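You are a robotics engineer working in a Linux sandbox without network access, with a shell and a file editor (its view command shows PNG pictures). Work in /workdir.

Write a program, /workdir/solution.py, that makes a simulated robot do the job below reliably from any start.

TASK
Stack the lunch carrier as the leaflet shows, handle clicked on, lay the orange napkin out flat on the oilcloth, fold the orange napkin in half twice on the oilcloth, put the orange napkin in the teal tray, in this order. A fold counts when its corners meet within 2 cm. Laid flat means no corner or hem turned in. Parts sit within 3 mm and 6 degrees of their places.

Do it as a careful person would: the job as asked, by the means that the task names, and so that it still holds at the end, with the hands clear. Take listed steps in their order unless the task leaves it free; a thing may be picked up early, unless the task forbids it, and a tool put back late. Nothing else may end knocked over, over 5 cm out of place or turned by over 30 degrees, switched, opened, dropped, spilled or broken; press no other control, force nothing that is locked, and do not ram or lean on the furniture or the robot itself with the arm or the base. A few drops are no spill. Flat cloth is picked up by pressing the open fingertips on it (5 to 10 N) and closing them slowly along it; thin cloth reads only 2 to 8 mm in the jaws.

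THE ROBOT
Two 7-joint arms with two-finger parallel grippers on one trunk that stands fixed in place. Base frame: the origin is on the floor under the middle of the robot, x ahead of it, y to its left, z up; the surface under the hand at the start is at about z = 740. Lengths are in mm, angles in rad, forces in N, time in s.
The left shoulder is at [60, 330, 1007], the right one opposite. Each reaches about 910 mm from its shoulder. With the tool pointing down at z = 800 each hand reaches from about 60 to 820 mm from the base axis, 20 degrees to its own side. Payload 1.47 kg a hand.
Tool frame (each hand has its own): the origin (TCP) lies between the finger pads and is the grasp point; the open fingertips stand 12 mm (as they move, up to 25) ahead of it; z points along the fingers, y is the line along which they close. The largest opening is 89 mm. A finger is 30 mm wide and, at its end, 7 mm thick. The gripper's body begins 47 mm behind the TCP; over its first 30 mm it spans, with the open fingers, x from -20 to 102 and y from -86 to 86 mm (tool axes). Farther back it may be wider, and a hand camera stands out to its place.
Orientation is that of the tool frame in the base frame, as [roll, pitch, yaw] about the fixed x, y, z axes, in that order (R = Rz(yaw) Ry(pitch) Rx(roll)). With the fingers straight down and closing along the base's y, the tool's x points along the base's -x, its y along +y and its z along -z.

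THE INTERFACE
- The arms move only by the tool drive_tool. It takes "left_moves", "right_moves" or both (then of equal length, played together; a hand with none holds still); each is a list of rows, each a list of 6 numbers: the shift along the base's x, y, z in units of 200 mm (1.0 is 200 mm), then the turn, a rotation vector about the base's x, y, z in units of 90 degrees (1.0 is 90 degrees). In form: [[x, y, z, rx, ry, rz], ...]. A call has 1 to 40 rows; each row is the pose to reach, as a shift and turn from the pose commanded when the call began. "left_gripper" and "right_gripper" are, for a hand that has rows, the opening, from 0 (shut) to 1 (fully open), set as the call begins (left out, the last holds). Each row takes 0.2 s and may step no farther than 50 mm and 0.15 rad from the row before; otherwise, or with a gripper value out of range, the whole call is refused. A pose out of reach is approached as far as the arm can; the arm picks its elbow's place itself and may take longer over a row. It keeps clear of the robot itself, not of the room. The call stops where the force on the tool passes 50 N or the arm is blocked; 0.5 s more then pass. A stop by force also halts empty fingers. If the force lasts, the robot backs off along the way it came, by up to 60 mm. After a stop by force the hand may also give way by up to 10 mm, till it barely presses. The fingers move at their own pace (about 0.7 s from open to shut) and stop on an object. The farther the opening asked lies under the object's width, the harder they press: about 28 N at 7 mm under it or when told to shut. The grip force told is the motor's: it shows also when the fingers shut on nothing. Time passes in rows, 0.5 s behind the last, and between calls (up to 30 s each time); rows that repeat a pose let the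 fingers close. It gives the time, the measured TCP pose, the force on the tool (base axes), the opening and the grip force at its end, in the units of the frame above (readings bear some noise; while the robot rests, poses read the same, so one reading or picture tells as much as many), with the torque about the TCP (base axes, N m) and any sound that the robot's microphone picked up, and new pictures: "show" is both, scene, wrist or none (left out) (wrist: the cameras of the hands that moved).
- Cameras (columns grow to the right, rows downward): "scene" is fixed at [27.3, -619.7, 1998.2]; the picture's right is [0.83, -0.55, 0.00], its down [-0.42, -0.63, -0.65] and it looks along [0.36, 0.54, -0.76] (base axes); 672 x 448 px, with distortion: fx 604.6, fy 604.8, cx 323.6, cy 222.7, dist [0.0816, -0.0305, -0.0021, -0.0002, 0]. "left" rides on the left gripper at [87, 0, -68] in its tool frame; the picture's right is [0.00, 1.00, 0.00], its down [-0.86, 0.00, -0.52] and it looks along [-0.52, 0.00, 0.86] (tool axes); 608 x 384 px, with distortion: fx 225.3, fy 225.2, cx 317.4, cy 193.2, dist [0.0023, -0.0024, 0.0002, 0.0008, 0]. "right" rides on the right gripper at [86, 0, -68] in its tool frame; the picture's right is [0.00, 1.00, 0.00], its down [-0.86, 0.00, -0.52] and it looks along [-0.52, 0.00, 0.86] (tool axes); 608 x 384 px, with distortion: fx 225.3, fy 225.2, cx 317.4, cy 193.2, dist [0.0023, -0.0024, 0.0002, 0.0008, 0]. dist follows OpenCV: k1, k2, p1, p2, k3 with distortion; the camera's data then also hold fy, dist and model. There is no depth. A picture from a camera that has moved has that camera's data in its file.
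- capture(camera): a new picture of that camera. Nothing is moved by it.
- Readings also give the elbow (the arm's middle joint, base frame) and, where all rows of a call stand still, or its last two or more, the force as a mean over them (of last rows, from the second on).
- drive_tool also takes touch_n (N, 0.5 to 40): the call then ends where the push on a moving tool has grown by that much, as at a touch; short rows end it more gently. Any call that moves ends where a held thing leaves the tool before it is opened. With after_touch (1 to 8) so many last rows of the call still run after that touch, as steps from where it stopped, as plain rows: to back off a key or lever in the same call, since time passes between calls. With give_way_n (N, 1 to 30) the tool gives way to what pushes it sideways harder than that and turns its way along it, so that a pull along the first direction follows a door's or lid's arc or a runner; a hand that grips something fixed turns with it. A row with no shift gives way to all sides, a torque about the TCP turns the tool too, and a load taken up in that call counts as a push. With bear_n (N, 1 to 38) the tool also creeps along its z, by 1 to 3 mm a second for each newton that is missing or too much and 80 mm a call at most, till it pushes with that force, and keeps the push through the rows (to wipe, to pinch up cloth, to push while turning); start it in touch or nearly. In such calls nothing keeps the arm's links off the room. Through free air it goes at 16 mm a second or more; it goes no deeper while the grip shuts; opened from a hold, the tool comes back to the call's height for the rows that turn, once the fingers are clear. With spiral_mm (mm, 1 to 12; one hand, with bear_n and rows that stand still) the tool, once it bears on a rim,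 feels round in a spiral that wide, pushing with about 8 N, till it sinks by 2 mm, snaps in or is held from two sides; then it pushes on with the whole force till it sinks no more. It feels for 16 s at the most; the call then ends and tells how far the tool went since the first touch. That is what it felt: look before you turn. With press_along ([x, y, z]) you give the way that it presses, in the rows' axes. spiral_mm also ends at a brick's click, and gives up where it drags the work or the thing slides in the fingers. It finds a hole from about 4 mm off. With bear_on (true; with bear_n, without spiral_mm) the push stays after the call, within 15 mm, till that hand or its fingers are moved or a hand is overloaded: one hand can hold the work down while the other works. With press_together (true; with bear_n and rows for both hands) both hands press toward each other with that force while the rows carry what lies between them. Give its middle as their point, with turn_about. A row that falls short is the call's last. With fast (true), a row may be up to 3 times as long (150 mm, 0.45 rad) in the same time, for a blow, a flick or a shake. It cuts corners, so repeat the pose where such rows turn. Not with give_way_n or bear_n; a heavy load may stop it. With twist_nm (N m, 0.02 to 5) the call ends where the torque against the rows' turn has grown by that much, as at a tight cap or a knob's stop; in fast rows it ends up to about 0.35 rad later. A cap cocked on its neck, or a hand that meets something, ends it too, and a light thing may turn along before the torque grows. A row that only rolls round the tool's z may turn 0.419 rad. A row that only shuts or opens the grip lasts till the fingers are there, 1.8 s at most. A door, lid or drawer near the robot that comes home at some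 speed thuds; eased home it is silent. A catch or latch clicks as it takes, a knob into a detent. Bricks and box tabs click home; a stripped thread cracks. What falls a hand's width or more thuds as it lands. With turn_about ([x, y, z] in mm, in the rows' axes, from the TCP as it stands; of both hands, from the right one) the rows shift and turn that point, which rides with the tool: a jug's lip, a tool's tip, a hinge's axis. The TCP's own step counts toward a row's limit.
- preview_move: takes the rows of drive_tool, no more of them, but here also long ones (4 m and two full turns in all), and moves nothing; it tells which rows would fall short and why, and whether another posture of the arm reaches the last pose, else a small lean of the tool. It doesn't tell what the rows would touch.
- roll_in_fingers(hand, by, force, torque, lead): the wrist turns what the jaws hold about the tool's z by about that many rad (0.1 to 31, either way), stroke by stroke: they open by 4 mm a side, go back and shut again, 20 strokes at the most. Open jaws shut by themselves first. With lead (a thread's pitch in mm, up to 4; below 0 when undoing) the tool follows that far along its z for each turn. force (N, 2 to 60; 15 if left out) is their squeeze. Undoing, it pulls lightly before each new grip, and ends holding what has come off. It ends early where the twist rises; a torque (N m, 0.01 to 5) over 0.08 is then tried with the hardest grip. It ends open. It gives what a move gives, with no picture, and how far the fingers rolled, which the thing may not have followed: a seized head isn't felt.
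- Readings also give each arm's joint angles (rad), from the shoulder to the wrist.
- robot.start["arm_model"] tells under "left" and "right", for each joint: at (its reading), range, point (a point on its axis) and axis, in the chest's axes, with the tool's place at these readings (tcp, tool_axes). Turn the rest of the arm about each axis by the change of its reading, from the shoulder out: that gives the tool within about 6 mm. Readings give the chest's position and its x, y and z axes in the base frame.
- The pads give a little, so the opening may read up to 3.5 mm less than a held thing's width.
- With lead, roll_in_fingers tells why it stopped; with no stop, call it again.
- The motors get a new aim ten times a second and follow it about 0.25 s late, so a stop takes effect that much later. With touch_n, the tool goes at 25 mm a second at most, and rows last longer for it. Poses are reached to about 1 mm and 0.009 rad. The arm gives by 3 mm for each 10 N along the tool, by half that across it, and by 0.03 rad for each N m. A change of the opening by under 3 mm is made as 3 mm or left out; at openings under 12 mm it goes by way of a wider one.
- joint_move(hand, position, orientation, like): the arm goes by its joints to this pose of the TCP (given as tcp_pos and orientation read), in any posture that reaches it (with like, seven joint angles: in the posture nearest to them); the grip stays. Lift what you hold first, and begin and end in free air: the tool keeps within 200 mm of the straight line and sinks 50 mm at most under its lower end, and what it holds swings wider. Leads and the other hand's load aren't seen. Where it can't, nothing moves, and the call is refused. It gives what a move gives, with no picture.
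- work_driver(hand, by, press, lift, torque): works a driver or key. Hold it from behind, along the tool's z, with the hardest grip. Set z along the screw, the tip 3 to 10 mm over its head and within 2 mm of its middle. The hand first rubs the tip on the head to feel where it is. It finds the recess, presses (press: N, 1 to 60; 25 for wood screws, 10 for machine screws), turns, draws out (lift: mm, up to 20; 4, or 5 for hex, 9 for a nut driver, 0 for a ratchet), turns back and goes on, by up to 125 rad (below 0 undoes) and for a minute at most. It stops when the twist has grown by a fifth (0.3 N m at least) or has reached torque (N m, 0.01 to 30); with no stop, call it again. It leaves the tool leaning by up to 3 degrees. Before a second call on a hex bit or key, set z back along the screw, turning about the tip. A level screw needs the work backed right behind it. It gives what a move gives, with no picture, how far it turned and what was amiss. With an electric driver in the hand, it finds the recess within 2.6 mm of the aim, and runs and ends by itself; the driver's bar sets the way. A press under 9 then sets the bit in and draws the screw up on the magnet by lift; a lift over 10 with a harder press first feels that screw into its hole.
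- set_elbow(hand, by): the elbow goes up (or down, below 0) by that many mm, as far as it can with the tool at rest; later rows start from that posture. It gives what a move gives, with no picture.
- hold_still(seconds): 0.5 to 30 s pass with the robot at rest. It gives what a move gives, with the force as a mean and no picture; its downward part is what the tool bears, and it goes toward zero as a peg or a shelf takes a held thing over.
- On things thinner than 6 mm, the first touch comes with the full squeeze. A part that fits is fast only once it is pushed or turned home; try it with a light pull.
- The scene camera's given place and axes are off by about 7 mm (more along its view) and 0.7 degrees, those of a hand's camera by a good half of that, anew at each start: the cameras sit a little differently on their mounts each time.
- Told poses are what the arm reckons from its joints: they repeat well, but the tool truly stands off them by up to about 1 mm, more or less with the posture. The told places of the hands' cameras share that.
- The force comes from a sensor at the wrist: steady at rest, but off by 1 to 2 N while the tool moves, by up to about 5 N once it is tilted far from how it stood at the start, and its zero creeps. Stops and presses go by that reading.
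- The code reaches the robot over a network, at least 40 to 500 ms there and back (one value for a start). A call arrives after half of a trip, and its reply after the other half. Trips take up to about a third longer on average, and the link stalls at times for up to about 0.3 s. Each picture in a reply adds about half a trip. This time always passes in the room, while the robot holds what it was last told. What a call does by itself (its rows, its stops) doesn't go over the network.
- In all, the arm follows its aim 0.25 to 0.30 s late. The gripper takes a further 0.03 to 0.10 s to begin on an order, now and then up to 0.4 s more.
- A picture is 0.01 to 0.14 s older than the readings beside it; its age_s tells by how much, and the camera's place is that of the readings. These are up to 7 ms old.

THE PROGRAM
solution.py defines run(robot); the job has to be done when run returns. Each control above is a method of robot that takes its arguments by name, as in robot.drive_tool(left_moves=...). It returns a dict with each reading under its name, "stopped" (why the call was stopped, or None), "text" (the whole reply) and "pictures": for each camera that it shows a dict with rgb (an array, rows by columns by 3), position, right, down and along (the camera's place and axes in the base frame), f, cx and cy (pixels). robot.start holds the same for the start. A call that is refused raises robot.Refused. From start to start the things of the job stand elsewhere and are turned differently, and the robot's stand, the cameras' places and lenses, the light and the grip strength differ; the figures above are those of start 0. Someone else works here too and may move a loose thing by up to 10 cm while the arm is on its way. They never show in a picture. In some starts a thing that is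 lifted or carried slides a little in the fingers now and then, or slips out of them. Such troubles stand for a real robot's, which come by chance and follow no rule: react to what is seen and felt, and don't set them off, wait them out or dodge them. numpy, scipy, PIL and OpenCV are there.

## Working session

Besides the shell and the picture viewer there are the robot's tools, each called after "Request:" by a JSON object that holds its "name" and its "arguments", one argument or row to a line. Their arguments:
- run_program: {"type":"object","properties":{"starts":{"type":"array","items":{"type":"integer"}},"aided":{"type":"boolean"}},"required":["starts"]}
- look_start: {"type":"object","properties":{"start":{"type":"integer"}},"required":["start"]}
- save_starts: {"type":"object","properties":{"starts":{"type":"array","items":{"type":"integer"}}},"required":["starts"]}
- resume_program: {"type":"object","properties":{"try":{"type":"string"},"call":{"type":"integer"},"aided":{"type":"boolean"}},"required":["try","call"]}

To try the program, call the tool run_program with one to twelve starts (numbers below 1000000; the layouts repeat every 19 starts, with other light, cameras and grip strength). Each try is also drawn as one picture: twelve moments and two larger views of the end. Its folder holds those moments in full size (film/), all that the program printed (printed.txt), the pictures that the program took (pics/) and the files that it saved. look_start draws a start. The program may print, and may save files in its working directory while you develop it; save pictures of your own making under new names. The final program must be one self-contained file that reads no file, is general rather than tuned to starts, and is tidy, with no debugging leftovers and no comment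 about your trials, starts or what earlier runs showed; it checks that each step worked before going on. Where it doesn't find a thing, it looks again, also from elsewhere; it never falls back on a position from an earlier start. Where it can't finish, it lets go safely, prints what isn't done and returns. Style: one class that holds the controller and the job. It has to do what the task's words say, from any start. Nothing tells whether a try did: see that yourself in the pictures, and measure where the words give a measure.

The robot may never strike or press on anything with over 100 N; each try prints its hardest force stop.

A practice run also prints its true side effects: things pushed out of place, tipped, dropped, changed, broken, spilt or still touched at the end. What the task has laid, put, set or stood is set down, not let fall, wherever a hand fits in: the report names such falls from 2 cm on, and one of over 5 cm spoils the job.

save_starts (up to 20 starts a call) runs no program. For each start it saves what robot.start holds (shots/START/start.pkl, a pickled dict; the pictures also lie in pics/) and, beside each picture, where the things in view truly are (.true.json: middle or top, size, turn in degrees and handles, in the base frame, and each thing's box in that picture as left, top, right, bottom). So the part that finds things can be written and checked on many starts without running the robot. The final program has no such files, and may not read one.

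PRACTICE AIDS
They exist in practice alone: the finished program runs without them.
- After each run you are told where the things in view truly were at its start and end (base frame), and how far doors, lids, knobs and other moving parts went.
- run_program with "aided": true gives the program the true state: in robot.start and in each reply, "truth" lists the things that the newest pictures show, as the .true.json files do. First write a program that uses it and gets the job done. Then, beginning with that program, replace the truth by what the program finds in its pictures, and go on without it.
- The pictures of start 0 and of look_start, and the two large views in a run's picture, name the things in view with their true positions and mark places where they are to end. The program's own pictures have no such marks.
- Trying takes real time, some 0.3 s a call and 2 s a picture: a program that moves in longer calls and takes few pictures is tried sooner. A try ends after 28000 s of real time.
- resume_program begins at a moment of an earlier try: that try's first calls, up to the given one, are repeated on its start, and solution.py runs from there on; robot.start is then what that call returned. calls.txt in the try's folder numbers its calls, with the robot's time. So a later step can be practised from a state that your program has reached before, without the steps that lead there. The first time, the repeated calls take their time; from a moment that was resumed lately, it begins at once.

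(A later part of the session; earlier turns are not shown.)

```bash
cd /workdir && wc -l src/*.py && cat src/00_head.py src/10_motion.py
```

```text
   271 src/00_head.py
   183 src/10_motion.py
   213 src/20_camera.py
    66 src/30_edges.py
   195 src/40_parts.py
   332 src/50_carrier.py
   190 src/60_cloth.py
   334 src/70_handling.py
   349 src/80_napkin.py
    42 src/90_run.py
  2175 total
"""Stack the lunch carrier, then spread the napkin, fold it twice and lay it in the tray.

Lengths are in mm and angles in degrees unless a name says otherwise. A pose is a pair
(position, rotation matrix) in the base frame.
"""
from functools import lru_cache
from itertools import combinations, islice, product
from types import SimpleNamespace

import cv2
import numpy as np
from scipy import ndimage
from scipy.optimize import least_squares
from scipy.spatial.transform import Rotation

LEFT, RIGHT = "left", "right"
OTHER = {LEFT: RIGHT, RIGHT: LEFT}
X, Y, UP = np.eye(3)
TABLE = 740.0

# The robot.
SHOULDER = {LEFT: np.array([60.0, 330.0, 1007.0]), RIGHT: np.array([60.0, -330.0, 1007.0])}
ARM_LENGTH, FOREARM, WRIST_OFFSET, WRIST_BULGE, TOOL_LENGTH = 648.0, 351.0, 76.0, 62.0, 247.0
FULL_GAP, FINGER_HALF_WIDTH = 89.0, 14.0
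DOWN = np.diag([-1.0, 1.0, -1.0])
CAMERA_PLACE = np.array([86.5, 0.0, -68.0])
CAMERA_ALONG = np.array([-0.518, 0.0, 0.855])
SAFE_HEIGHT, CARRY_HEIGHT = 1005.0, 1020.0
EASY_JOINTS = (0.0, -0.5, 0.0, 2.2, 0.0, 1.3, 0.0)

# The things of the job.
OILCLOTH_HALF = np.array([200.0, 190.0])
DOT_PITCH = np.array([40.0, 38.0])
POT_RADIUS, POT_HEIGHT, RIM_RADIUS = 55.5, 54.0, 53.3
ROD_OFFSET, ROD_HEIGHT = 68.0, 191.0
SOCKET_OFFSET, SOCKET_HEIGHT = 80.0, 45.0
TIER, HANDLE_FOOT, SPOON_FOOT = 48.0, 177.0, 4.0
# The napkin's plaid: squares to a side, their size and pitch, and how far the outer ones lie from a hem.
NAPKIN = 310.0
SQUARES, SQUARE, PLAID_PITCH, HEM_MARGINS = 8, 27.0, 38.8, np.array([13.8, 24.0])
CARRIER, RED, YELLOW, LID, HANDLE, SPOON = "carrier", "red pot", "yellow pot", "lid", "handle", "spoon"

# How the inside of an edge differs from its outside.
ANY, DARK, REDDISH, GREEN = range(4)


def vec(*values):
    return np.array(values, float)


def norm(v):
    return np.linalg.norm(v, axis=-1)


def unit(v):
    v = np.asarray(v, float)
    return v / np.maximum(norm(v), 1e-9)[..., None]


def at_height(point, z):
    return vec(point[0], point[1], z)


def heading(v):
    return np.degrees(np.arctan2(v[1], v[0]))


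def toward(angle):
    return vec(np.cos(np.radians(angle)), np.sin(np.radians(angle)), 0.0)


def wrap(value, period=360.0):
    return (value + period / 2) % period - period / 2


def turn(axis, angle):
    return Rotation.from_rotvec(unit(axis) * np.radians(angle)).as_matrix()


def facing(yaw, pitch=0.0):
    """Tool pointing down, its camera looking toward yaw; pitch tips the fingers to the camera's side."""
    return turn(UP, yaw) @ turn(Y, pitch) @ DOWN


def axes(z, x):
    """Rotation with the given z axis and an x axis as near to x as it can be."""
    y = unit(np.cross(z, x))
    return np.column_stack([np.cross(y, unit(z)), y, unit(z)])


def apply(pose, points):
    return np.asarray(points, float) @ pose[1].T + pose[0]


def chain(a, b):
    return apply(a, b[0]), a[1] @ b[1]


def inverse(pose):
    return -pose[1].T @ pose[0], pose[1].T


def shifted(pose, by):
    return pose[0] + by, pose[1]


def nudged(pose, change):
    """The pose after a shift (first three values) and a turn in rad (last three) along its own axes."""
    return chain(pose, (change[:3], Rotation.from_rotvec(change[3:]).as_matrix()))


def angle_between(a, b):
    return np.degrees(Rotation.from_matrix(a @ b.T).magnitude())


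def poses_between(a, b):
    """Closely spaced poses on the straight way from one pose to another."""
    change = Rotation.from_matrix(b[1] @ a[1].T).as_rotvec()
    return [(a[0] + share * (b[0] - a[0]), Rotation.from_rotvec(share * change).as_matrix() @ a[1])
            for share in np.linspace(0, 1, 2 + int(norm(b[0] - a[0]) / 20 + norm(change) / 0.15))]


def box_corners(xs, ys, zs):
    return np.array([(x, y, z) for x in xs for y in ys for z in zs], float)


def grid(xs, ys, z):
    return np.stack(np.broadcast_arrays(np.asarray(xs, float)[:, None], np.asarray(ys, float)[None, :], z), -1)


def edge_rows(points, tangents, tube=0.0, section=(0, 0), contrast=ANY, end=(0, 0, 0)):
    """Samples of an edge; seen from above, its outside lies to the right of the tangent.

    The edge may be the outline of a bar with a rounding radius (tube) and a half width and height (section).
    The edge across a bar's end gives the way that the end faces.
    """
    tangents = tangents + 0 * points
    up = np.where(abs(tangents[:, 2:]) > 0.9, Y, UP)
    return np.column_stack([points, tangents, section[0] * np.cross(tangents, up), section[1] * up,
                            np.tile([*end, tube, contrast], (len(points), 1))])


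def ring(radius, count):
    return radius * np.array([toward(angle) for angle in np.arange(count) * 360 / count])


def circle_edge(centre, radius, count, sense=1, **profile):
    return edge_rows(centre + ring(radius, count), np.cross(UP, ring(sense, count)), **profile)


def line_edge(start, stop, count, **profile):
    return edge_rows(np.linspace(start, stop, 2 * count + 1)[1::2], unit(np.subtract(stop, start)), **profile)


def both_sides(start, stop, count, **profile):
    return np.vstack([line_edge(start, stop, count, **profile), line_edge(stop, start, count, **profile)])


def shape(*edges, body_height=-np.inf):
    """The edges of a part in its own frame; a pot-wide body of this height may hide some."""
    return SimpleNamespace(edges=np.vstack(edges), body_height=body_height)


def rim_edges(foot):
    return np.vstack([circle_edge((foot + 52.8) * UP, RIM_RADIUS, 48, sense, section=(1.45, 1.1), contrast=DARK)
                      for sense in (1, -1)])


def ear_edges(z):
    """The two flat ears that take the rods, along x."""
    corners = vec((59, -11, 0), (79, -11, 0), (79, 11, 0), (59, 11, 0))
    return np.vstack([line_edge(side * a + z * UP, side * b + z * UP, 8)
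                      for side in (1, -1) for a, b in zip(corners, corners[1:])])


def rod_edges(z):
    """The topmost ears, at a height, and the rods above them."""
    rods = [both_sides((x, 0, z + 12), (x, 0, ROD_HEIGHT - 12), int((ROD_HEIGHT - z) / 10), tube=3)
            for x in (ROD_OFFSET, -ROD_OFFSET)]
    return np.vstack(rods + [ear_edges(z)])


def knob_edges(foot):
    return circle_edge((foot + 26) * UP, 8.8, 12, tube=2, contrast=DARK)


def disc_edges(foot):
    return circle_edge((foot + 7.6) * UP, 55.2, 48, tube=1)


def bar_edges(foot):
    """The handle's bar, along x; the caps under it end at its foot."""
    middle, profile = (foot + 22) * UP, dict(tube=4.5, contrast=REDDISH)
    ends = [line_edge(middle + 72.5 * x - 4 * along, middle + 72.5 * x + 4 * along, 8, section=(0, 3.3), end=x, **profile)
            for x in (X, -X) for along in (Y, UP)]
    return np.vstack(ends + [both_sides(middle - 72 * X, middle + 72 * X, 24, section=(4.2, 3.3), **profile)])


def grip_edges():
    """The spoon's green grip, which rises along z from its end."""
    ends = [line_edge(4 * UP - 2 * along, 4 * UP + 2 * along, 5, tube=4, contrast=GREEN, end=-UP) for along in (X, Y)]
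    return np.vstack(ends + [both_sides(6 * UP, 82 * UP, 20, tube=6, contrast=GREEN)])


def bowl_edges():
    """The rim of the spoon's bowl, which is wide along x and hollow toward -y."""
    flat = vec((16, 0, 0), (0, 0, 24), (0, 0, 0))
    return edge_rows(ring(1, 24) @ flat + (0, -1, 128), unit(np.cross(UP, ring(1, 24)) @ flat))


RIM = shape(rim_edges(0))
EARS = shape(ear_edges(45.6), body_height=POT_HEIGHT)
POT = shape(RIM.edges, EARS.edges, *[circle_edge(vec(x, 0, 45.6), 4, 8) for x in (ROD_OFFSET, -ROD_OFFSET)],
            body_height=POT_HEIGHT)
DISC, KNOB = shape(disc_edges(0)), shape(knob_edges(0))
SOCKET = shape(circle_edge(vec(0, SOCKET_OFFSET, SOCKET_HEIGHT), 7.5, 16, contrast=DARK))
BAR, GRIP = shape(bar_edges(0)), shape(grip_edges())
SHAPES = {RED: POT, YELLOW: POT, LID: shape(DISC.edges, KNOB.edges), HANDLE: BAR,
          SPOON: shape(GRIP.edges, bowl_edges())}

# Convex pieces that cover what a held part hides from the camera.
POT_BULK = [np.vstack([ring(POT_RADIUS, 24) + z * UP for z in (0, POT_HEIGHT)]),
            box_corners((-79, 79), (-11, 11), (43, 46))]
BULK = {RED: POT_BULK, YELLOW: POT_BULK, LID: [SHAPES[LID].edges[:, :3]],
        HANDLE: [box_corners((-77, 77), (-9, 9), (0, 30))],
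        SPOON: [box_corners((-6, 6), (-6, 6), (0, 104)), box_corners((-16, 16), (-6, 8), (104, 152))]}

# How far a part may be off along and about its own axes when its pose is fitted.
ON_TABLE = (20, 20, 0.3, 0.02, 0.02, 10)
IN_PINCH = (3, 3, 3, 4, 4, 3)
# Ways in which a load may have slid in the fingers: shifts and turns in rad along the tool's axes.
SLIPS = [vec(along, 0, down, 0, tip, 0) for along, tip, down in product((0, 8, -8), (0, 0.12, -0.12), (0, 7, 14))]

POT_GAP, PINCH_GAP, SLACK_GAP, SLIDE_GAP, CLAMP_GAP = 24.0, 40.0, 32.0, 76.0, 64.0
# How far the folded napkin is slid over the table's edge, and where: in the free room before the robot's trunk.
OVERHANG, CLAMP_Y, CLAMP_SLANT = 35.0, 145.0, 15.0
TURN_SHORT = 4.0
TRAY_HALF, TRAY_HEIGHT, TRAY_FLOOR = 110.0, 30.0, 4.0
HEADROOM, HOVERS = 35.0, (240, 180, 120, 70, 22)
MOST_LAYS = 70
# Shares of the way along and of the way down, as hanging cloth is laid.
LAY_PATH = ((0, 0), (0.2, 0.05), (0.45, 0.28), (0.72, 0.62), (0.92, 0.9), (1.0, 1.0))
SPOON_WATCH = vec(450, -10, 1010), facing(270, 90)
CALIBRATION_VIEWS = {
    LEFT: [(60, -70, 200, 20), (-90, -30, 280, 10), (0, 110, 110, 20), (0, 0, 250, 10), (-40, 40, 160, 20)],
    RIGHT: [(20, -130, 170, 20), (-150, 20, 110, 15), (-130, -130, 260, 20), (-60, -90, 150, 0), (-60, -90, 230, 20)]}
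SEARCH_VIEWS = [(570, -100, 180), (440, -20, 110), (650, -150, 200), (430, -150, 180), (560, 80, 150), (450, 150, 220)]


class LunchJob:
    """The two-arm controller and the job it does."""

    def __init__(self, robot):
        self.robot = robot
        self.state = dict(robot.start)
        self.mount = {LEFT: np.zeros(6), RIGHT: np.zeros(6)}
        self.oilcloth = None
        self.edge = None
        self.sound = ""
        self.aim = {}
        self.parts = {}
        self.stack = [CARRIER]
        self.held = {LEFT: None, RIGHT: None}
        self.clicked = False
        self.napkin = None
        self.tray = None
        self.misses = []
        self.last_held = None
        self.chance = np.random.default_rng(0)
        self.slides, self.stalls, self.touches, self.widest = 0, 0, 0, 0.0

    # ---------------------------------------------------------------- moving the arms

    def pose(self, hand):
        return (vec(*self.state[hand + "_tcp_pos"]),
                Rotation.from_euler("xyz", self.state[hand + "_orientation"]).as_matrix())

    def gap(self, hand):
        return self.state[hand + "_finger_gap"]

    def force(self, hand):
        return vec(*self.state[hand + "_ft_force"])

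    @staticmethod
    def tip_length(gap):
        """How far the fingertips stand ahead of the TCP at this opening."""
        return np.sqrt(55.0 ** 2 - (gap / 2 - 9) ** 2) - 30

    @staticmethod
    def lean_and_twist(rotation):
        """Split a tool rotation into a lean from straight down (rotation vector) and a twist, in rad."""
        axis = np.cross(-UP, rotation[:, 2])
        lean = unit(axis) * np.arctan2(norm(axis), -rotation[2, 2])
        rest = Rotation.from_rotvec(-lean).as_matrix() @ rotation @ DOWN
        return lean, np.arctan2(rest[1, 0], rest[0, 0])

    @staticmethod
    def wrist(hand, pose):
        """Where the forearm ends when the tool has this pose."""
        along = pose[1][:, 2]
        flange = pose[0] - TOOL_LENGTH * along
        back = SHOULDER[hand] - flange
        return flange + WRIST_OFFSET * unit(back - (back @ along) * along)

    def spare_reach(self, hand, pose):
        return ARM_LENGTH - norm(self.wrist(hand, pose) - SHOULDER[hand])

    def spare_twist(self, hand, pose):
        """Roughly how many degrees the last joint stays from its stops at this pose."""
        twist = np.degrees(self.lean_and_twist(pose[1])[1])
        return abs(wrap(twist - heading(pose[0] - SHOULDER[hand])))

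    def tracks(self, goals, step, other_way=False):
        """Cut the hands' lists of poses into rows, turning each wrist the way that its last joint should allow."""
        legs = {}
        for hand, poses in goals.items():
            position, rotation = self.pose(hand)
            lean, twist = self.lean_and_twist(rotation)
            last_joint = self.state[hand + "_joint angles"][6] * (1 if hand == RIGHT else -1)
            middle = twist + last_joint - np.radians(heading(position - SHOULDER[hand]))
            legs[hand] = [np.r_[position, lean, twist]]
            for position, rotation in poses:
                lean, new = self.lean_and_twist(rotation)
                near = twist + wrap(new - twist, 2 * np.pi)
                centre = middle + np.radians(heading(position - SHOULDER[hand]))
                if abs(near - twist) > 0.3:
                    near = centre + wrap(new - centre, 2 * np.pi)
                    near -= other_way * 2 * np.pi * np.sign(near - twist)
                twist = near
                legs[hand].append(np.r_[position, lean, twist])
        rows = {hand: [] for hand in goals}
        for k in range(len(next(iter(goals.values())))):
            changes = {hand: leg[k + 1] - leg[k] for hand, leg in legs.items()}
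            count = 1 + int(max(max(norm(d[:3]) / step, (norm(d[3:6]) + abs(d[6])) / max(0.13, step / 350))
                                for d in changes.values()))
            for hand, change in changes.items():
                for q in legs[hand][k] + np.arange(1, count + 1)[:, None] / count * change:
                    rotation = Rotation.from_rotvec(q[3:6]) * Rotation.from_rotvec(q[6] * UP)
                    rows[hand].append((q[:3], rotation.as_matrix() @ DOWN))
        return rows

    def commanded(self, hand):
        """The pose that the next rows will count from."""
        return self.aim[hand] if hand in self.aim and self.error(hand, self.aim[hand]) < 3 else self.pose(hand)

    def drive(self, **arguments):
        reply = self.robot.drive_tool(**arguments)
        self.state.update(reply)
        self.sound = str(reply.get("heard", ""))
        if reply["stopped"] or "bear_n" in arguments:
            self.aim.clear()
        return reply["stopped"]

    @staticmethod
    def as_rows(origin, track):
        return np.array([np.r_[(p - origin[0]) / 200, Rotation.from_matrix(r @ origin[1].T).as_rotvec() / (np.pi / 2)]
                         for p, r in track])

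    def can_follow(self, goals, other_way=False):
        """Ask the robot whether the hands could follow these lists of poses together."""
        rows = {hand + "_moves": self.as_rows(self.commanded(hand), track[::-(len(track) // 40 + 1)][::-1]).tolist()
                for hand, track in self.tracks(goals, 45, other_way).items()}
        try:
            self.preview = self.robot.preview_move(**rows)["text"]
            return "every row is in reach" in self.preview
        except self.robot.Refused as e:
            self.preview = str(e)
            return False

    def move_both(self, goals, gaps=None, step=45.0, rest=0, other_way=False, **options):
        """Lead the hands through their poses together; returns why the motion stopped early, or None."""
        tracks = {hand: rows + rows[-1:] * rest for hand, rows in self.tracks(goals, step, other_way).items()}
        origin = {hand: self.commanded(hand) for hand in goals}
        arguments = {hand + "_gripper": float(np.clip(gap / FULL_GAP, 0, 1)) for hand, gap in (gaps or {}).items()}
        while any(tracks.values()):
            rows = {hand: self.as_rows(origin[hand], track[:40]) for hand, track in tracks.items()}
            count = min(int(np.cumprod(norm(r[:, 3:]) < 1.6).sum()) for r in rows.values())
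            stopped = self.drive(**{hand + "_moves": r[:count].tolist() for hand, r in rows.items()},
                                 **arguments, **options)
            if stopped:
                return stopped
            origin = {hand: track[count - 1] for hand, track in tracks.items()}
            self.aim.update(origin)
            tracks = {hand: track[count:] for hand, track in tracks.items()}
        return None

    def move(self, hand, *poses, gap=None, **options):
        return self.move_both({hand: poses}, None if gap is None else {hand: gap}, **options)

    def shift(self, hand, by, **options):
        return self.move(hand, shifted(self.pose(hand), by), **options)

    def set_gap(self, hand, gap, rows=1, **options):
        return self.drive(**{hand + "_moves": [[0.0] * 6] * rows, hand + "_gripper": gap / FULL_GAP}, **options)

    def error(self, hand, pose):
        """Distance from a pose, with each degree counted as 2 mm."""
        here = self.pose(hand)
        return max(norm(here[0] - pose[0]), 2 * angle_between(here[1], pose[1]))

    def settle(self, hand, pose, tolerance=1.0):
        """Close in on a pose in free air."""
        for _ in range(3):
            if self.error(hand, pose) < tolerance:
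                break
            self.move(hand, pose, step=20, rest=1)

    def within_reach(self, hand, pose):
        """The pose, drawn toward the shoulder as far as the arm needs."""
        inward = unit(at_height(SHOULDER[hand] - pose[0], 0))
        for _ in range(60):
            if self.spare_reach(hand, pose) > 6:
                break
            pose = shifted(pose, 4 * inward)
        return pose

    def column(self, hand, pose, height):
        """Poses that rise from a pose to a height, as steeply as the arm's reach allows."""
        levels = np.linspace(pose[0][2], height, int(max(height - pose[0][2], 0) / 43) + 2)[1:]
        return [self.within_reach(hand, (at_height(pose[0], z), pose[1])) for z in levels if z > pose[0][2] + 1]

    def go(self, hand, *poses, **options):
        """Move through free air; anything that stops the arm is an error."""
        stopped = self.move(hand, *poses, **options)
        if stopped:
            raise RuntimeError(f"the {hand} arm was stopped: {stopped}")

    def travel(self, hand, pose, height=SAFE_HEIGHT, **options):
        """Go to a pose by way of a height that clears everything on the table."""
        poses = self.column(hand, self.pose(hand), height) + self.column(hand, pose, height)[::-1] + [pose]
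        turning = angle_between(pose[1], self.pose(hand)[1]) > 20
        other_way = turning and not self.can_follow({hand: poses}) and self.can_follow({hand: poses}, True)
        self.go(hand, *poses, rest=2, other_way=other_way, **options)
        if self.error(hand, pose) > 8:
            self.rearrange(hand, pose)

    def rearrange(self, hand, pose):
        """Let the arm take its easiest posture for a pose in free air."""
        if min(pose[0][2], self.pose(hand)[0][2]) < TABLE + 110:
            raise RuntimeError(f"the {hand} arm is too low to take another posture")
        orientation = Rotation.from_matrix(pose[1]).as_euler("xyz").tolist()
        self.state.update(self.robot.joint_move(hand=hand, position=pose[0].tolist(), orientation=orientation,
                                                like=list(EASY_JOINTS)))

    def unwind(self, hand):
        """Bring an elbow that has wandered aside back up, away from the table and the other arm."""
        if abs(self.state[hand + "_joint angles"][2]) > 0.45:
            self.attempt(lambda: self.rearrange(hand, self.pose(hand)))

    def park(self, hand):
        side = np.sign(SHOULDER[hand][1])
        self.travel(hand, (vec(420, 480 * side, SAFE_HEIGHT + 20), facing(180)))
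        self.unwind(hand)
```

```bash
cd /workdir && cat src/70_handling.py
```

```text
    # ---------------------------------------------------------------- planning how to lay cloth

    def obstacles(self):
        """The posts of the carrier, and of the tray's rim."""
        sides = [box_corners(np.linspace(-1, 1, 16), (-1, 1), [0]) @ turn(UP, angle) for angle in (0, 90)]
        rim = apply(self.tray, (TRAY_HALF - 3) * np.vstack(sides))
        return np.vstack([self.posts(), [(x, y, 4, TABLE + TRAY_HEIGHT) for x, y, _ in rim]])

    def links(self, hand, pose, rise=0.0):
        """Points along the middle of an arm, from the gripper's body to near the elbow.

        Rise is how far the forearm goes from the lowest (0) to the highest (1) that it can be.
        """
        wrist = self.wrist(hand, pose)
        back = SHOULDER[hand] - wrist
        bend = np.arccos(min((FOREARM ** 2 + back @ back - (ARM_LENGTH - FOREARM) ** 2) / (2 * FOREARM * norm(back)), 1))
        forearm = turn(np.cross(back, UP), rise * np.degrees(bend)) @ unit(back)
        bulge = WRIST_BULGE * np.sign(SHOULDER[hand][1]) * unit(np.cross(back, pose[1][:, 2]))
        return np.vstack([pose[0] - np.outer((150, 200, TOOL_LENGTH), pose[1][:, 2]),
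                          wrist + np.outer(range(0, 300, 40), forearm), wrist + bulge + np.outer((0, 45, 90, 130), forearm)])

    def misses_posts(self, hand, pose, gap, posts, margin):
        near = posts[(norm(posts[:, :2] - pose[0][:2]) < 260) & (posts[:, 3] > pose[0][2] - 60)]
        return (self.room(self.links(hand, pose), posts) > 46 + margin
                and (not len(near) or self.clearance(pose, gap, near) > margin))

    def is_clear(self, hand, pose, gap, posts):
        """Whether an arm can take a pose, and then stays off the posts, and its camera off the table."""
        return (self.spare_reach(hand, pose) > 8 and self.spare_twist(hand, pose) > 14 and self.wrist(hand, pose)[0] > 190
                and apply(pose, (103, 0, -47))[2] > TABLE + 22 and self.misses_posts(hand, pose, gap, posts, 9))

    def is_safe(self, plan, posts):
        """Whether the arms can follow a whole plan, and stay off the posts all the way."""
        approach = self.raised(plan.pinch, HOVERS)
        retreat = self.raised(plan.landing[-1], HOVERS[::-1])
        carry, opening = plan.lift + plan.lay + plan.landing, plan.grips[LEFT].opening
        legs = [(approach, opening), (carry, 0), (plan.lift[-1:] + plan.shortcut[:1], 0),
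                (retreat, 4 + (opening if plan.back else SLACK_GAP))]
        return (all(self.misses_posts(hand, pose, gap, posts, 5) for steps, gap in legs for a, b in zip(steps, steps[1:])
                    for hand in a for pose in poses_between(a[hand], b[hand]))
                and self.can_follow(self.by_hand(approach + carry)))

    @staticmethod
    def by_hand(steps):
        return {hand: [step[hand] for step in steps] for hand in steps[0]}

    def are_apart(self, left, right, gap):
        """Whether the two arms stay off each other at these poses."""
        if norm(self.links(LEFT, left, 1)[:, None] - self.links(RIGHT, right)).min() < 130:
            return False
        boxes, points = self.hand_model(gap)
        own = np.vstack([apply(chain(inverse(a), b), points) for a, b in ((left, right), (right, left))])[:, None]
        return norm(own - np.clip(own, boxes.min(-1), boxes.max(-1))).min() > 20

    @staticmethod
    def tilt(pose):
        """The way that a tool's top leans, as long as the sine of the lean."""
        return at_height(-pose[1][:, 2], 0)

    def stance(self, hand, aim, posts, wish=0, other=None):
        """The pose for an aim whose tilt is nearest to a wished one; None if there is none.

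        An aim has a point for the fingertips, the camera's yaw, the place along the fingertips' edge that holds the
        cloth (None: their lowest), and a slide if the fingers are to open or close on the table there.
        """
        rubbing = aim.slide is not None
        sides = aim.yaw + np.arange(0, 360, 180 if rubbing else 30)
        tilts = [0 * X] + [np.sin(np.radians(lean)) * toward(side) for lean in range(5, 46, 5) for side in sides]
        gap, upright = (aim.opening + 6) * rubbing, aim.roll @ facing(aim.yaw)
        for tilt in sorted(tilts, key=lambda tilt: norm(tilt - wish)):
            rotation = turn(np.cross(UP, tilt), np.degrees(np.arcsin(norm(tilt)))) @ upright
            edge = self.low_edge(rotation) if aim.edge is None else aim.edge
            pose = (aim.point - at_height(edge * rotation[:, 0], -FINGER_HALF_WIDTH * abs(rotation[2, 0]))
                    - self.tip_length(0) * rotation[:, 2], rotation)
            if (self.is_clear(hand, pose, gap, posts) and (not other or self.are_apart(pose, other, gap))
                    and (not rubbing or self.is_clear(hand, shifted(pose, aim.slide), gap, posts))):
                return pose
        return None

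    @staticmethod
    def low_edge(rotation):
        """Where along its x the fingertips of a tool touch the table first."""
        return -FINGER_HALF_WIDTH * np.clip(4 * rotation[2, 0], -1, 1)

    def stances(self, aims, posts, wishes):
        """A stance for each hand that has an aim, tilted as nearly as may be as wished; None if there are none."""
        def misfit(poses):
            return max(norm(self.tilt(pose) - wishes[hand]) for hand, pose in poses.items())

        alone = {hand: self.stance(hand, aim, posts, wishes[hand]) for hand, aim in aims.items()}
        if len(aims) == 1 or not all(alone.values()):
            return alone if all(alone.values()) else None
        options, away = [], unit(aims[RIGHT].point - aims[LEFT].point) - Y
        for share in (0, 0.1, 0.25, 0.5):
            right = self.stance(RIGHT, aims[RIGHT], posts, self.tilt(alone[RIGHT]) + share * unit(away))
            left = self.stance(LEFT, aims[LEFT], posts, wishes[LEFT], right)
            options += [{LEFT: left, RIGHT: right}] if left else []
            if left and misfit({LEFT: left}) < misfit({RIGHT: right}) + 0.1:
                break
        return min(options, key=misfit, default=None)

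    def over_edge(self, end, drop):
        """A way to lay the napkin: let it down before the table and draw it over the edge, which keeps it taut."""
        top, brink = TABLE + drop + HEADROOM, vec(self.edge - 60, end[1], TABLE + 30)
        path = [at_height(brink + 120 * X, top), *np.linspace(at_height(brink, top), brink, 3),
                *np.linspace(brink, end + (-20, 0, 30), 8)[1:]]
        return SimpleNamespace(paths=[path], end=end, brush=30 * X, middle=end - drop / 2 * X, pace=dict(step=30))

    @staticmethod
    def in_a_sweep(end, along, drop):
        """A way to lay the napkin: sweep it down on the table, with the hands going along a direction."""
        top = drop + HEADROOM
        paths = [[end - (20 + (1 - gone) * (drop * (1 + spare / 3) - 20)) * along
                  + (top - (gone + spare * (down - gone)) * (top - 30)) * UP for gone, down in LAY_PATH]
                 for spare in (1, 0.6, 0.2)]
        return SimpleNamespace(paths=paths, end=end, brush=30 * along, middle=end - min(drop / 2, 140) * along,
                               pace=dict(step=145, fast=True))

    def plan_lay(self, grips, way, span=0.0, swing=0.0, ironing=True):
        """Poses to pinch the napkin, hang it up and lay it down in a certain way; None if there are none.

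        The fingertips go so far apart (span). A single hand turns by swing; two hands turn till they stand side by side.
        Ironing is to open the fingers on the cloth at the end, which strokes the pinches out.
        """
        posts, first = self.obstacles(), np.mean([grip.held for grip in grips.values()], 0)
        if RIGHT in grips:
            swing = wrap(90 - heading(grips[LEFT].held - first))
        offsets = {LEFT: span / 2 * Y, RIGHT: -span / 2 * Y}
        back = {hand: ironing * turn(UP, swing) @ (grip.point - grip.held) for hand, grip in grips.items()}

        def aims(middle, share=1, slides=None):
            return {hand: SimpleNamespace(
                point=middle + turn(UP, (share - 1) * swing) @ offsets[hand], yaw=yaws[hand] + share * swing,
                edge=self.low_edge(pinch[hand][1]), roll=np.eye(3), slide=slides and slides[hand],
                opening=grips[hand].opening if ironing or RIGHT not in grips else SLACK_GAP) for hand in grips}

        def between(start, stop, route):
            """Stances for steps of (middle, share of the swing), which tilt over from one stance to another."""
            found = []
            for step, share in zip(route, np.linspace(0, 1, len(route))):
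                found.append(self.stances(aims(*step), posts, {
                    hand: (1 - share) * self.tilt(start[hand]) + share * self.tilt(stop[hand]) for hand in grips}))
                if not found[-1]:
                    return None
            return found

        for yaws, pinch in self.pinch_options(grips, posts):
            rest = None
            for path in way.paths:
                rise = [(first + (path[0] - first) * (share, share, min(0.5 + 2 * share, 1)), share)
                        for share in np.linspace(0, 1, 3 + int(abs(swing) / 30))]
                fall = [(point, 1) for point in path]
                twists = [[(aim.yaw - heading(aim.point - SHOULDER[hand])) % 360 for hand, aim in aims(*step).items()]
                          for step in rise + fall]
                if abs(np.diff(twists, axis=0)).max() > 180:
                    continue
                rest = rest or self.stances(aims(way.end + 5 * UP, slides=back), posts,
                                            {hand: self.tilt(pinch[hand]) / 2 for hand in grips})
                if not rest:
                    break
                hang = self.stances(aims(path[0]), posts, {hand: self.tilt(rest[hand]) / 2 for hand in grips})
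                lay = hang and between(hang, rest, fall)
                lift = lay and between(pinch, hang, rise)
                if lift:
                    plan = SimpleNamespace(
                        grips=grips, way=way, pinch=pinch, lift=lift, lay=lay[1:], back=ironing and back, stretch=0,
                        shortcut=[step for step, point in zip(lay, path) if point[0] > self.edge + 50][1:],
                        landing=[{hand: shifted(pose, 4 * UP - way.brush) for hand, pose in rest.items()}, rest])
                    if self.is_safe(plan, posts):
                        return plan
        return None

    def is_free(self, poses, gap):
        """Whether the left hand can go on through some poses, and stays off the carrier and the tray."""
        posts = self.obstacles()
        return (all(self.misses_posts(LEFT, pose, gap, posts, 2) for a, b in zip(poses, poses[1:]) for pose in poses_between(a, b))
                and self.can_follow({LEFT: poses}))

    @staticmethod
    def leaning(ahead, lean):
        """Tool that points down and ahead, with one finger under the other and its camera on the right."""
        return turn(UP, ahead) @ turn(Y, -lean) @ facing(90)

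    def at_finger(self, tip, rotation, gap):
        """The tool pose that puts the tip of the lower finger at a point."""
        return tip - rotation @ (0, -np.sign(rotation[2, 1]) * gap / 2, self.tip_length(gap)), rotation

    def plan_clamp(self, side, ahead):
        """How the left hand brings its lower finger up under the middle of a side that juts out over the table's edge.

        The plan has the poses, the place of the fingertip, and how deep the jaws then hold the cloth.
        """
        along = toward(ahead)
        depth = (self.edge - 3 - FINGER_HALF_WIDTH * abs(along[1]) - side[0]) / along[0]
        tip = side + depth * along + 3 * UP
        for lean in (55, 50, 45, 40):
            poses = [self.at_finger(tip + far * along + rise * UP, self.leaning(ahead, lean), CLAMP_GAP)
                     for far, rise in ((-10, 100), (-40, 22), (-36, -12), (0, -32), (0, 0))]
            if self.is_free(poses, CLAMP_GAP):
                return SimpleNamespace(poses=poses, tip=tip, depth=depth, ahead=ahead, lean=lean)
        raise RuntimeError("the left hand can't get under the napkin")

    def plan_turnover(self, clamp, far_end):
        """Poses that lead the clamped end of the napkin over in an arc onto its far end, open, and back off there."""
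        along = toward(clamp.ahead)
        stop = far_end - (clamp.depth + TURN_SHORT) * along + 14 * UP
        for tilt in (45, 38, 30, 22):
            arc = [self.at_finger(clamp.tip + (1 - np.cos(np.pi * share)) / 2 * (stop - clamp.tip) + 85 * np.sin(np.pi * share) * UP,
                                  self.leaning(clamp.ahead, clamp.lean - share * (clamp.lean + tilt)), 0)
                   for share in np.linspace(0, 1, 13)[1:]]
            away = [self.at_finger(stop + far * along + rise * UP, arc[-1][1], PINCH_GAP)
                    for far, rise in ((0, 0), (40, 0), (45, 50))]
            if self.is_free(arc + away, PINCH_GAP):
                return SimpleNamespace(arc=arc, away=away, stop=stop, tilt=tilt)
        raise RuntimeError("the left hand can't turn the napkin over")

    def plan_tray_lay(self, depth):
        """Poses that draw the hanging napkin's lower end over the tray's far rim, lay it down, and back off."""
        def pose(far, rise, steeper):
            rotation = self.leaning(heading(along), lean + steeper)
            tips = self.tray[0] + (far + depth + 5 - NAPKIN / 4) * along + (TRAY_FLOOR + rise) * UP
            return tips - self.tip_length(0) * rotation[:, 2], rotation

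        sides = sorted(ring(1, 4) @ self.tray[1].T, key=lambda side: -side @ X)
        for along, lean, far in product(sides[:3], (30, 20), (165, 135)):
            poses = [pose(*step) for step in ((far, 200, 18), (far, 148, 18), (0, 17, 0), (-24, 50, 0), (-40, 120, 0))]
            if self.is_free(poses[:3], 0) and self.is_free(poses[2:], PINCH_GAP + 4):
                return poses
        raise RuntimeError("the left hand can't get at the tray")

    def pinch_options(self, grips, posts):
        """The ways to turn the cameras for some pinches, as (yaws, stances); those that lean least come first."""
        options = []
        for sides in product((90, -90), repeat=len(grips)):
            yaws = {hand: grips[hand].angle + side for hand, side in zip(grips, sides)}
            pinch = self.stances({hand: SimpleNamespace(point=grip.point, yaw=yaws[hand], edge=None, slide=grip.held - grip.point,
                                                        opening=grip.opening, roll=turn(toward(grip.angle - 90), grip.lean))
                                  for hand, grip in grips.items()}, posts, dict.fromkeys(grips, 0))
            options += [(yaws, pinch)] if pinch else []
        return sorted(options, key=lambda option: sum(norm(self.tilt(pose)) for pose in option[1].values()))

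    # ---------------------------------------------------------------- handling cloth

    def follow_steps(self, steps, **options):
        """Lead the hands through a list of stances, also past a slip; returns whether they got to the last."""
        for _ in range(3):
            stopped = self.move_both(self.by_hand(steps), **options)
            if "left the tool" not in (stopped or ""):
                break
            steps = steps[np.argmin([self.error(LEFT, step[LEFT]) for step in steps]):]
        return not stopped and all(self.error(hand, pose) < 25 for hand, pose in steps[-1].items())

    def raised(self, poses, rises):
        return [{hand: self.within_reach(hand, shifted(pose, rise * UP)) for hand, pose in poses.items()} for rise in rises]

    def touch_down(self, poses, opening):
        """Bring the open fingertips down on the cloth, side by side."""
        if not self.follow_steps(self.raised(poses, HOVERS), gaps=dict.fromkeys(poses, opening), step=40, rest=1):
            raise RuntimeError("the hands can't get down to the napkin")
        for hand, pose in poses.items():
            self.move(hand, shifted(pose, -8 * UP), touch_n=3, step=10)

    def rub(self, slides, start, stop, force):
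        """Press the fingertips on the table and take them slowly from one opening to another, while the hands slide."""
        def press(gap, share=0.0, rise=0.0, rows=2):
            moves = {hand + "_moves": [[*((share * slide + rise * UP) / 200), 0, 0, 0]] * rows for hand, slide in slides.items()}
            return self.drive(**moves, **{hand + "_gripper": gap / FULL_GAP for hand in slides},
                              bear_n=force, press_along=[0, 0, -1])

        for rows in (2, 5, 5, 5):
            if press(start, rows=rows):
                raise RuntimeError("the fingertips can't press on the napkin")
            if min(self.force(hand)[2] for hand in slides) > 0.6 * force:
                break
        steps = max(round(max(abs(stop - start), *map(norm, slides.values())) / 13), 1)
        gaps = np.linspace(start, stop, steps + 1)
        for gap, rise in zip(gaps[1:], np.diff(self.tip_length(np.maximum(gaps, PINCH_GAP)))):
            press(gap, 1 / steps, rise)

    def release(self, hands, opening):
        """Open the fingers on the cloth and lift them off."""
        poses = {hand: self.pose(hand) for hand in hands}
        self.follow_steps([poses], gaps=dict.fromkeys(hands, opening + 4), rest=1)
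        self.follow_steps(self.raised(poses, np.linspace(0, max(SAFE_HEIGHT - poses[LEFT][0][2], 0), 6)[1:]))

    def draw_taut(self, plan):
        """Move the left hand aside till the hanging napkin pulls, and keep it so far out for the rest of a plan."""
        start = self.pose(LEFT)
        self.shift(LEFT, plan.stretch * Y, touch_n=3, step=15)
        gain = (self.pose(LEFT)[0] - start[0]) * Y - 10 * Y
        self.move(LEFT, shifted(start, gain))
        for step in plan.lay + plan.landing:
            step[LEFT] = shifted(step[LEFT], gain)

    def carry(self, plan):
        """Hang the pinched napkin up and bring it down again; with a hold lost, it doesn't leave the table."""
        def holding():
            return all(self.gap(hand) > 0.9 for hand in plan.grips)

        hung = self.follow_steps(plan.lift, step=35, rest=6)
        if hung and holding() and plan.stretch:
            self.draw_taut(plan)
        laid = hung and holding() and self.follow_steps(plan.lay, rest=1, **plan.way.pace)
        if not laid:
            self.follow_steps(plan.shortcut, step=25)
        if not (self.follow_steps(plan.landing, step=12, rest=1) and laid and holding()):
            raise RuntimeError("the napkin couldn't be laid down as planned")

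    def lay(self, plans):
        """Pinch the napkin, hang it up, lay it down and let go, by the first of some plans that can be done."""
        plan = next(filter(None, plans), None)
        if not plan:
            raise RuntimeError("the hands can't get at the napkin")
        slides = {hand: grip.held - grip.point - grip.opening / 2 * np.sin(np.radians(grip.lean)) * UP
                  for hand, grip in plan.grips.items()}
        opening, misses = plan.grips[LEFT].opening, self.misses
        self.misses = misses + [grip.point for grip in plan.grips.values()]
        try:
            self.touch_down(plan.pinch, opening)
            self.rub(slides, opening, 0, 6)
            missed = [grip.point for hand, grip in plan.grips.items() if not grip.least < self.gap(hand) < 30]
            self.misses = missed and misses + missed
            if missed:
                self.rub({hand: -slide for hand, slide in slides.items()}, 0, opening + 2, 3)
                raise RuntimeError("the fingers didn't get a good hold of the napkin")
            self.napkin, self.last_held = plan.way.middle, plan.way.end
            self.carry(plan)
            if plan.back:
                self.rub(plan.back, 0, opening + 2, 3)
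            elif RIGHT in plan.grips:
                opening = SLACK_GAP
        finally:
            self.release(plan.grips, opening)
```

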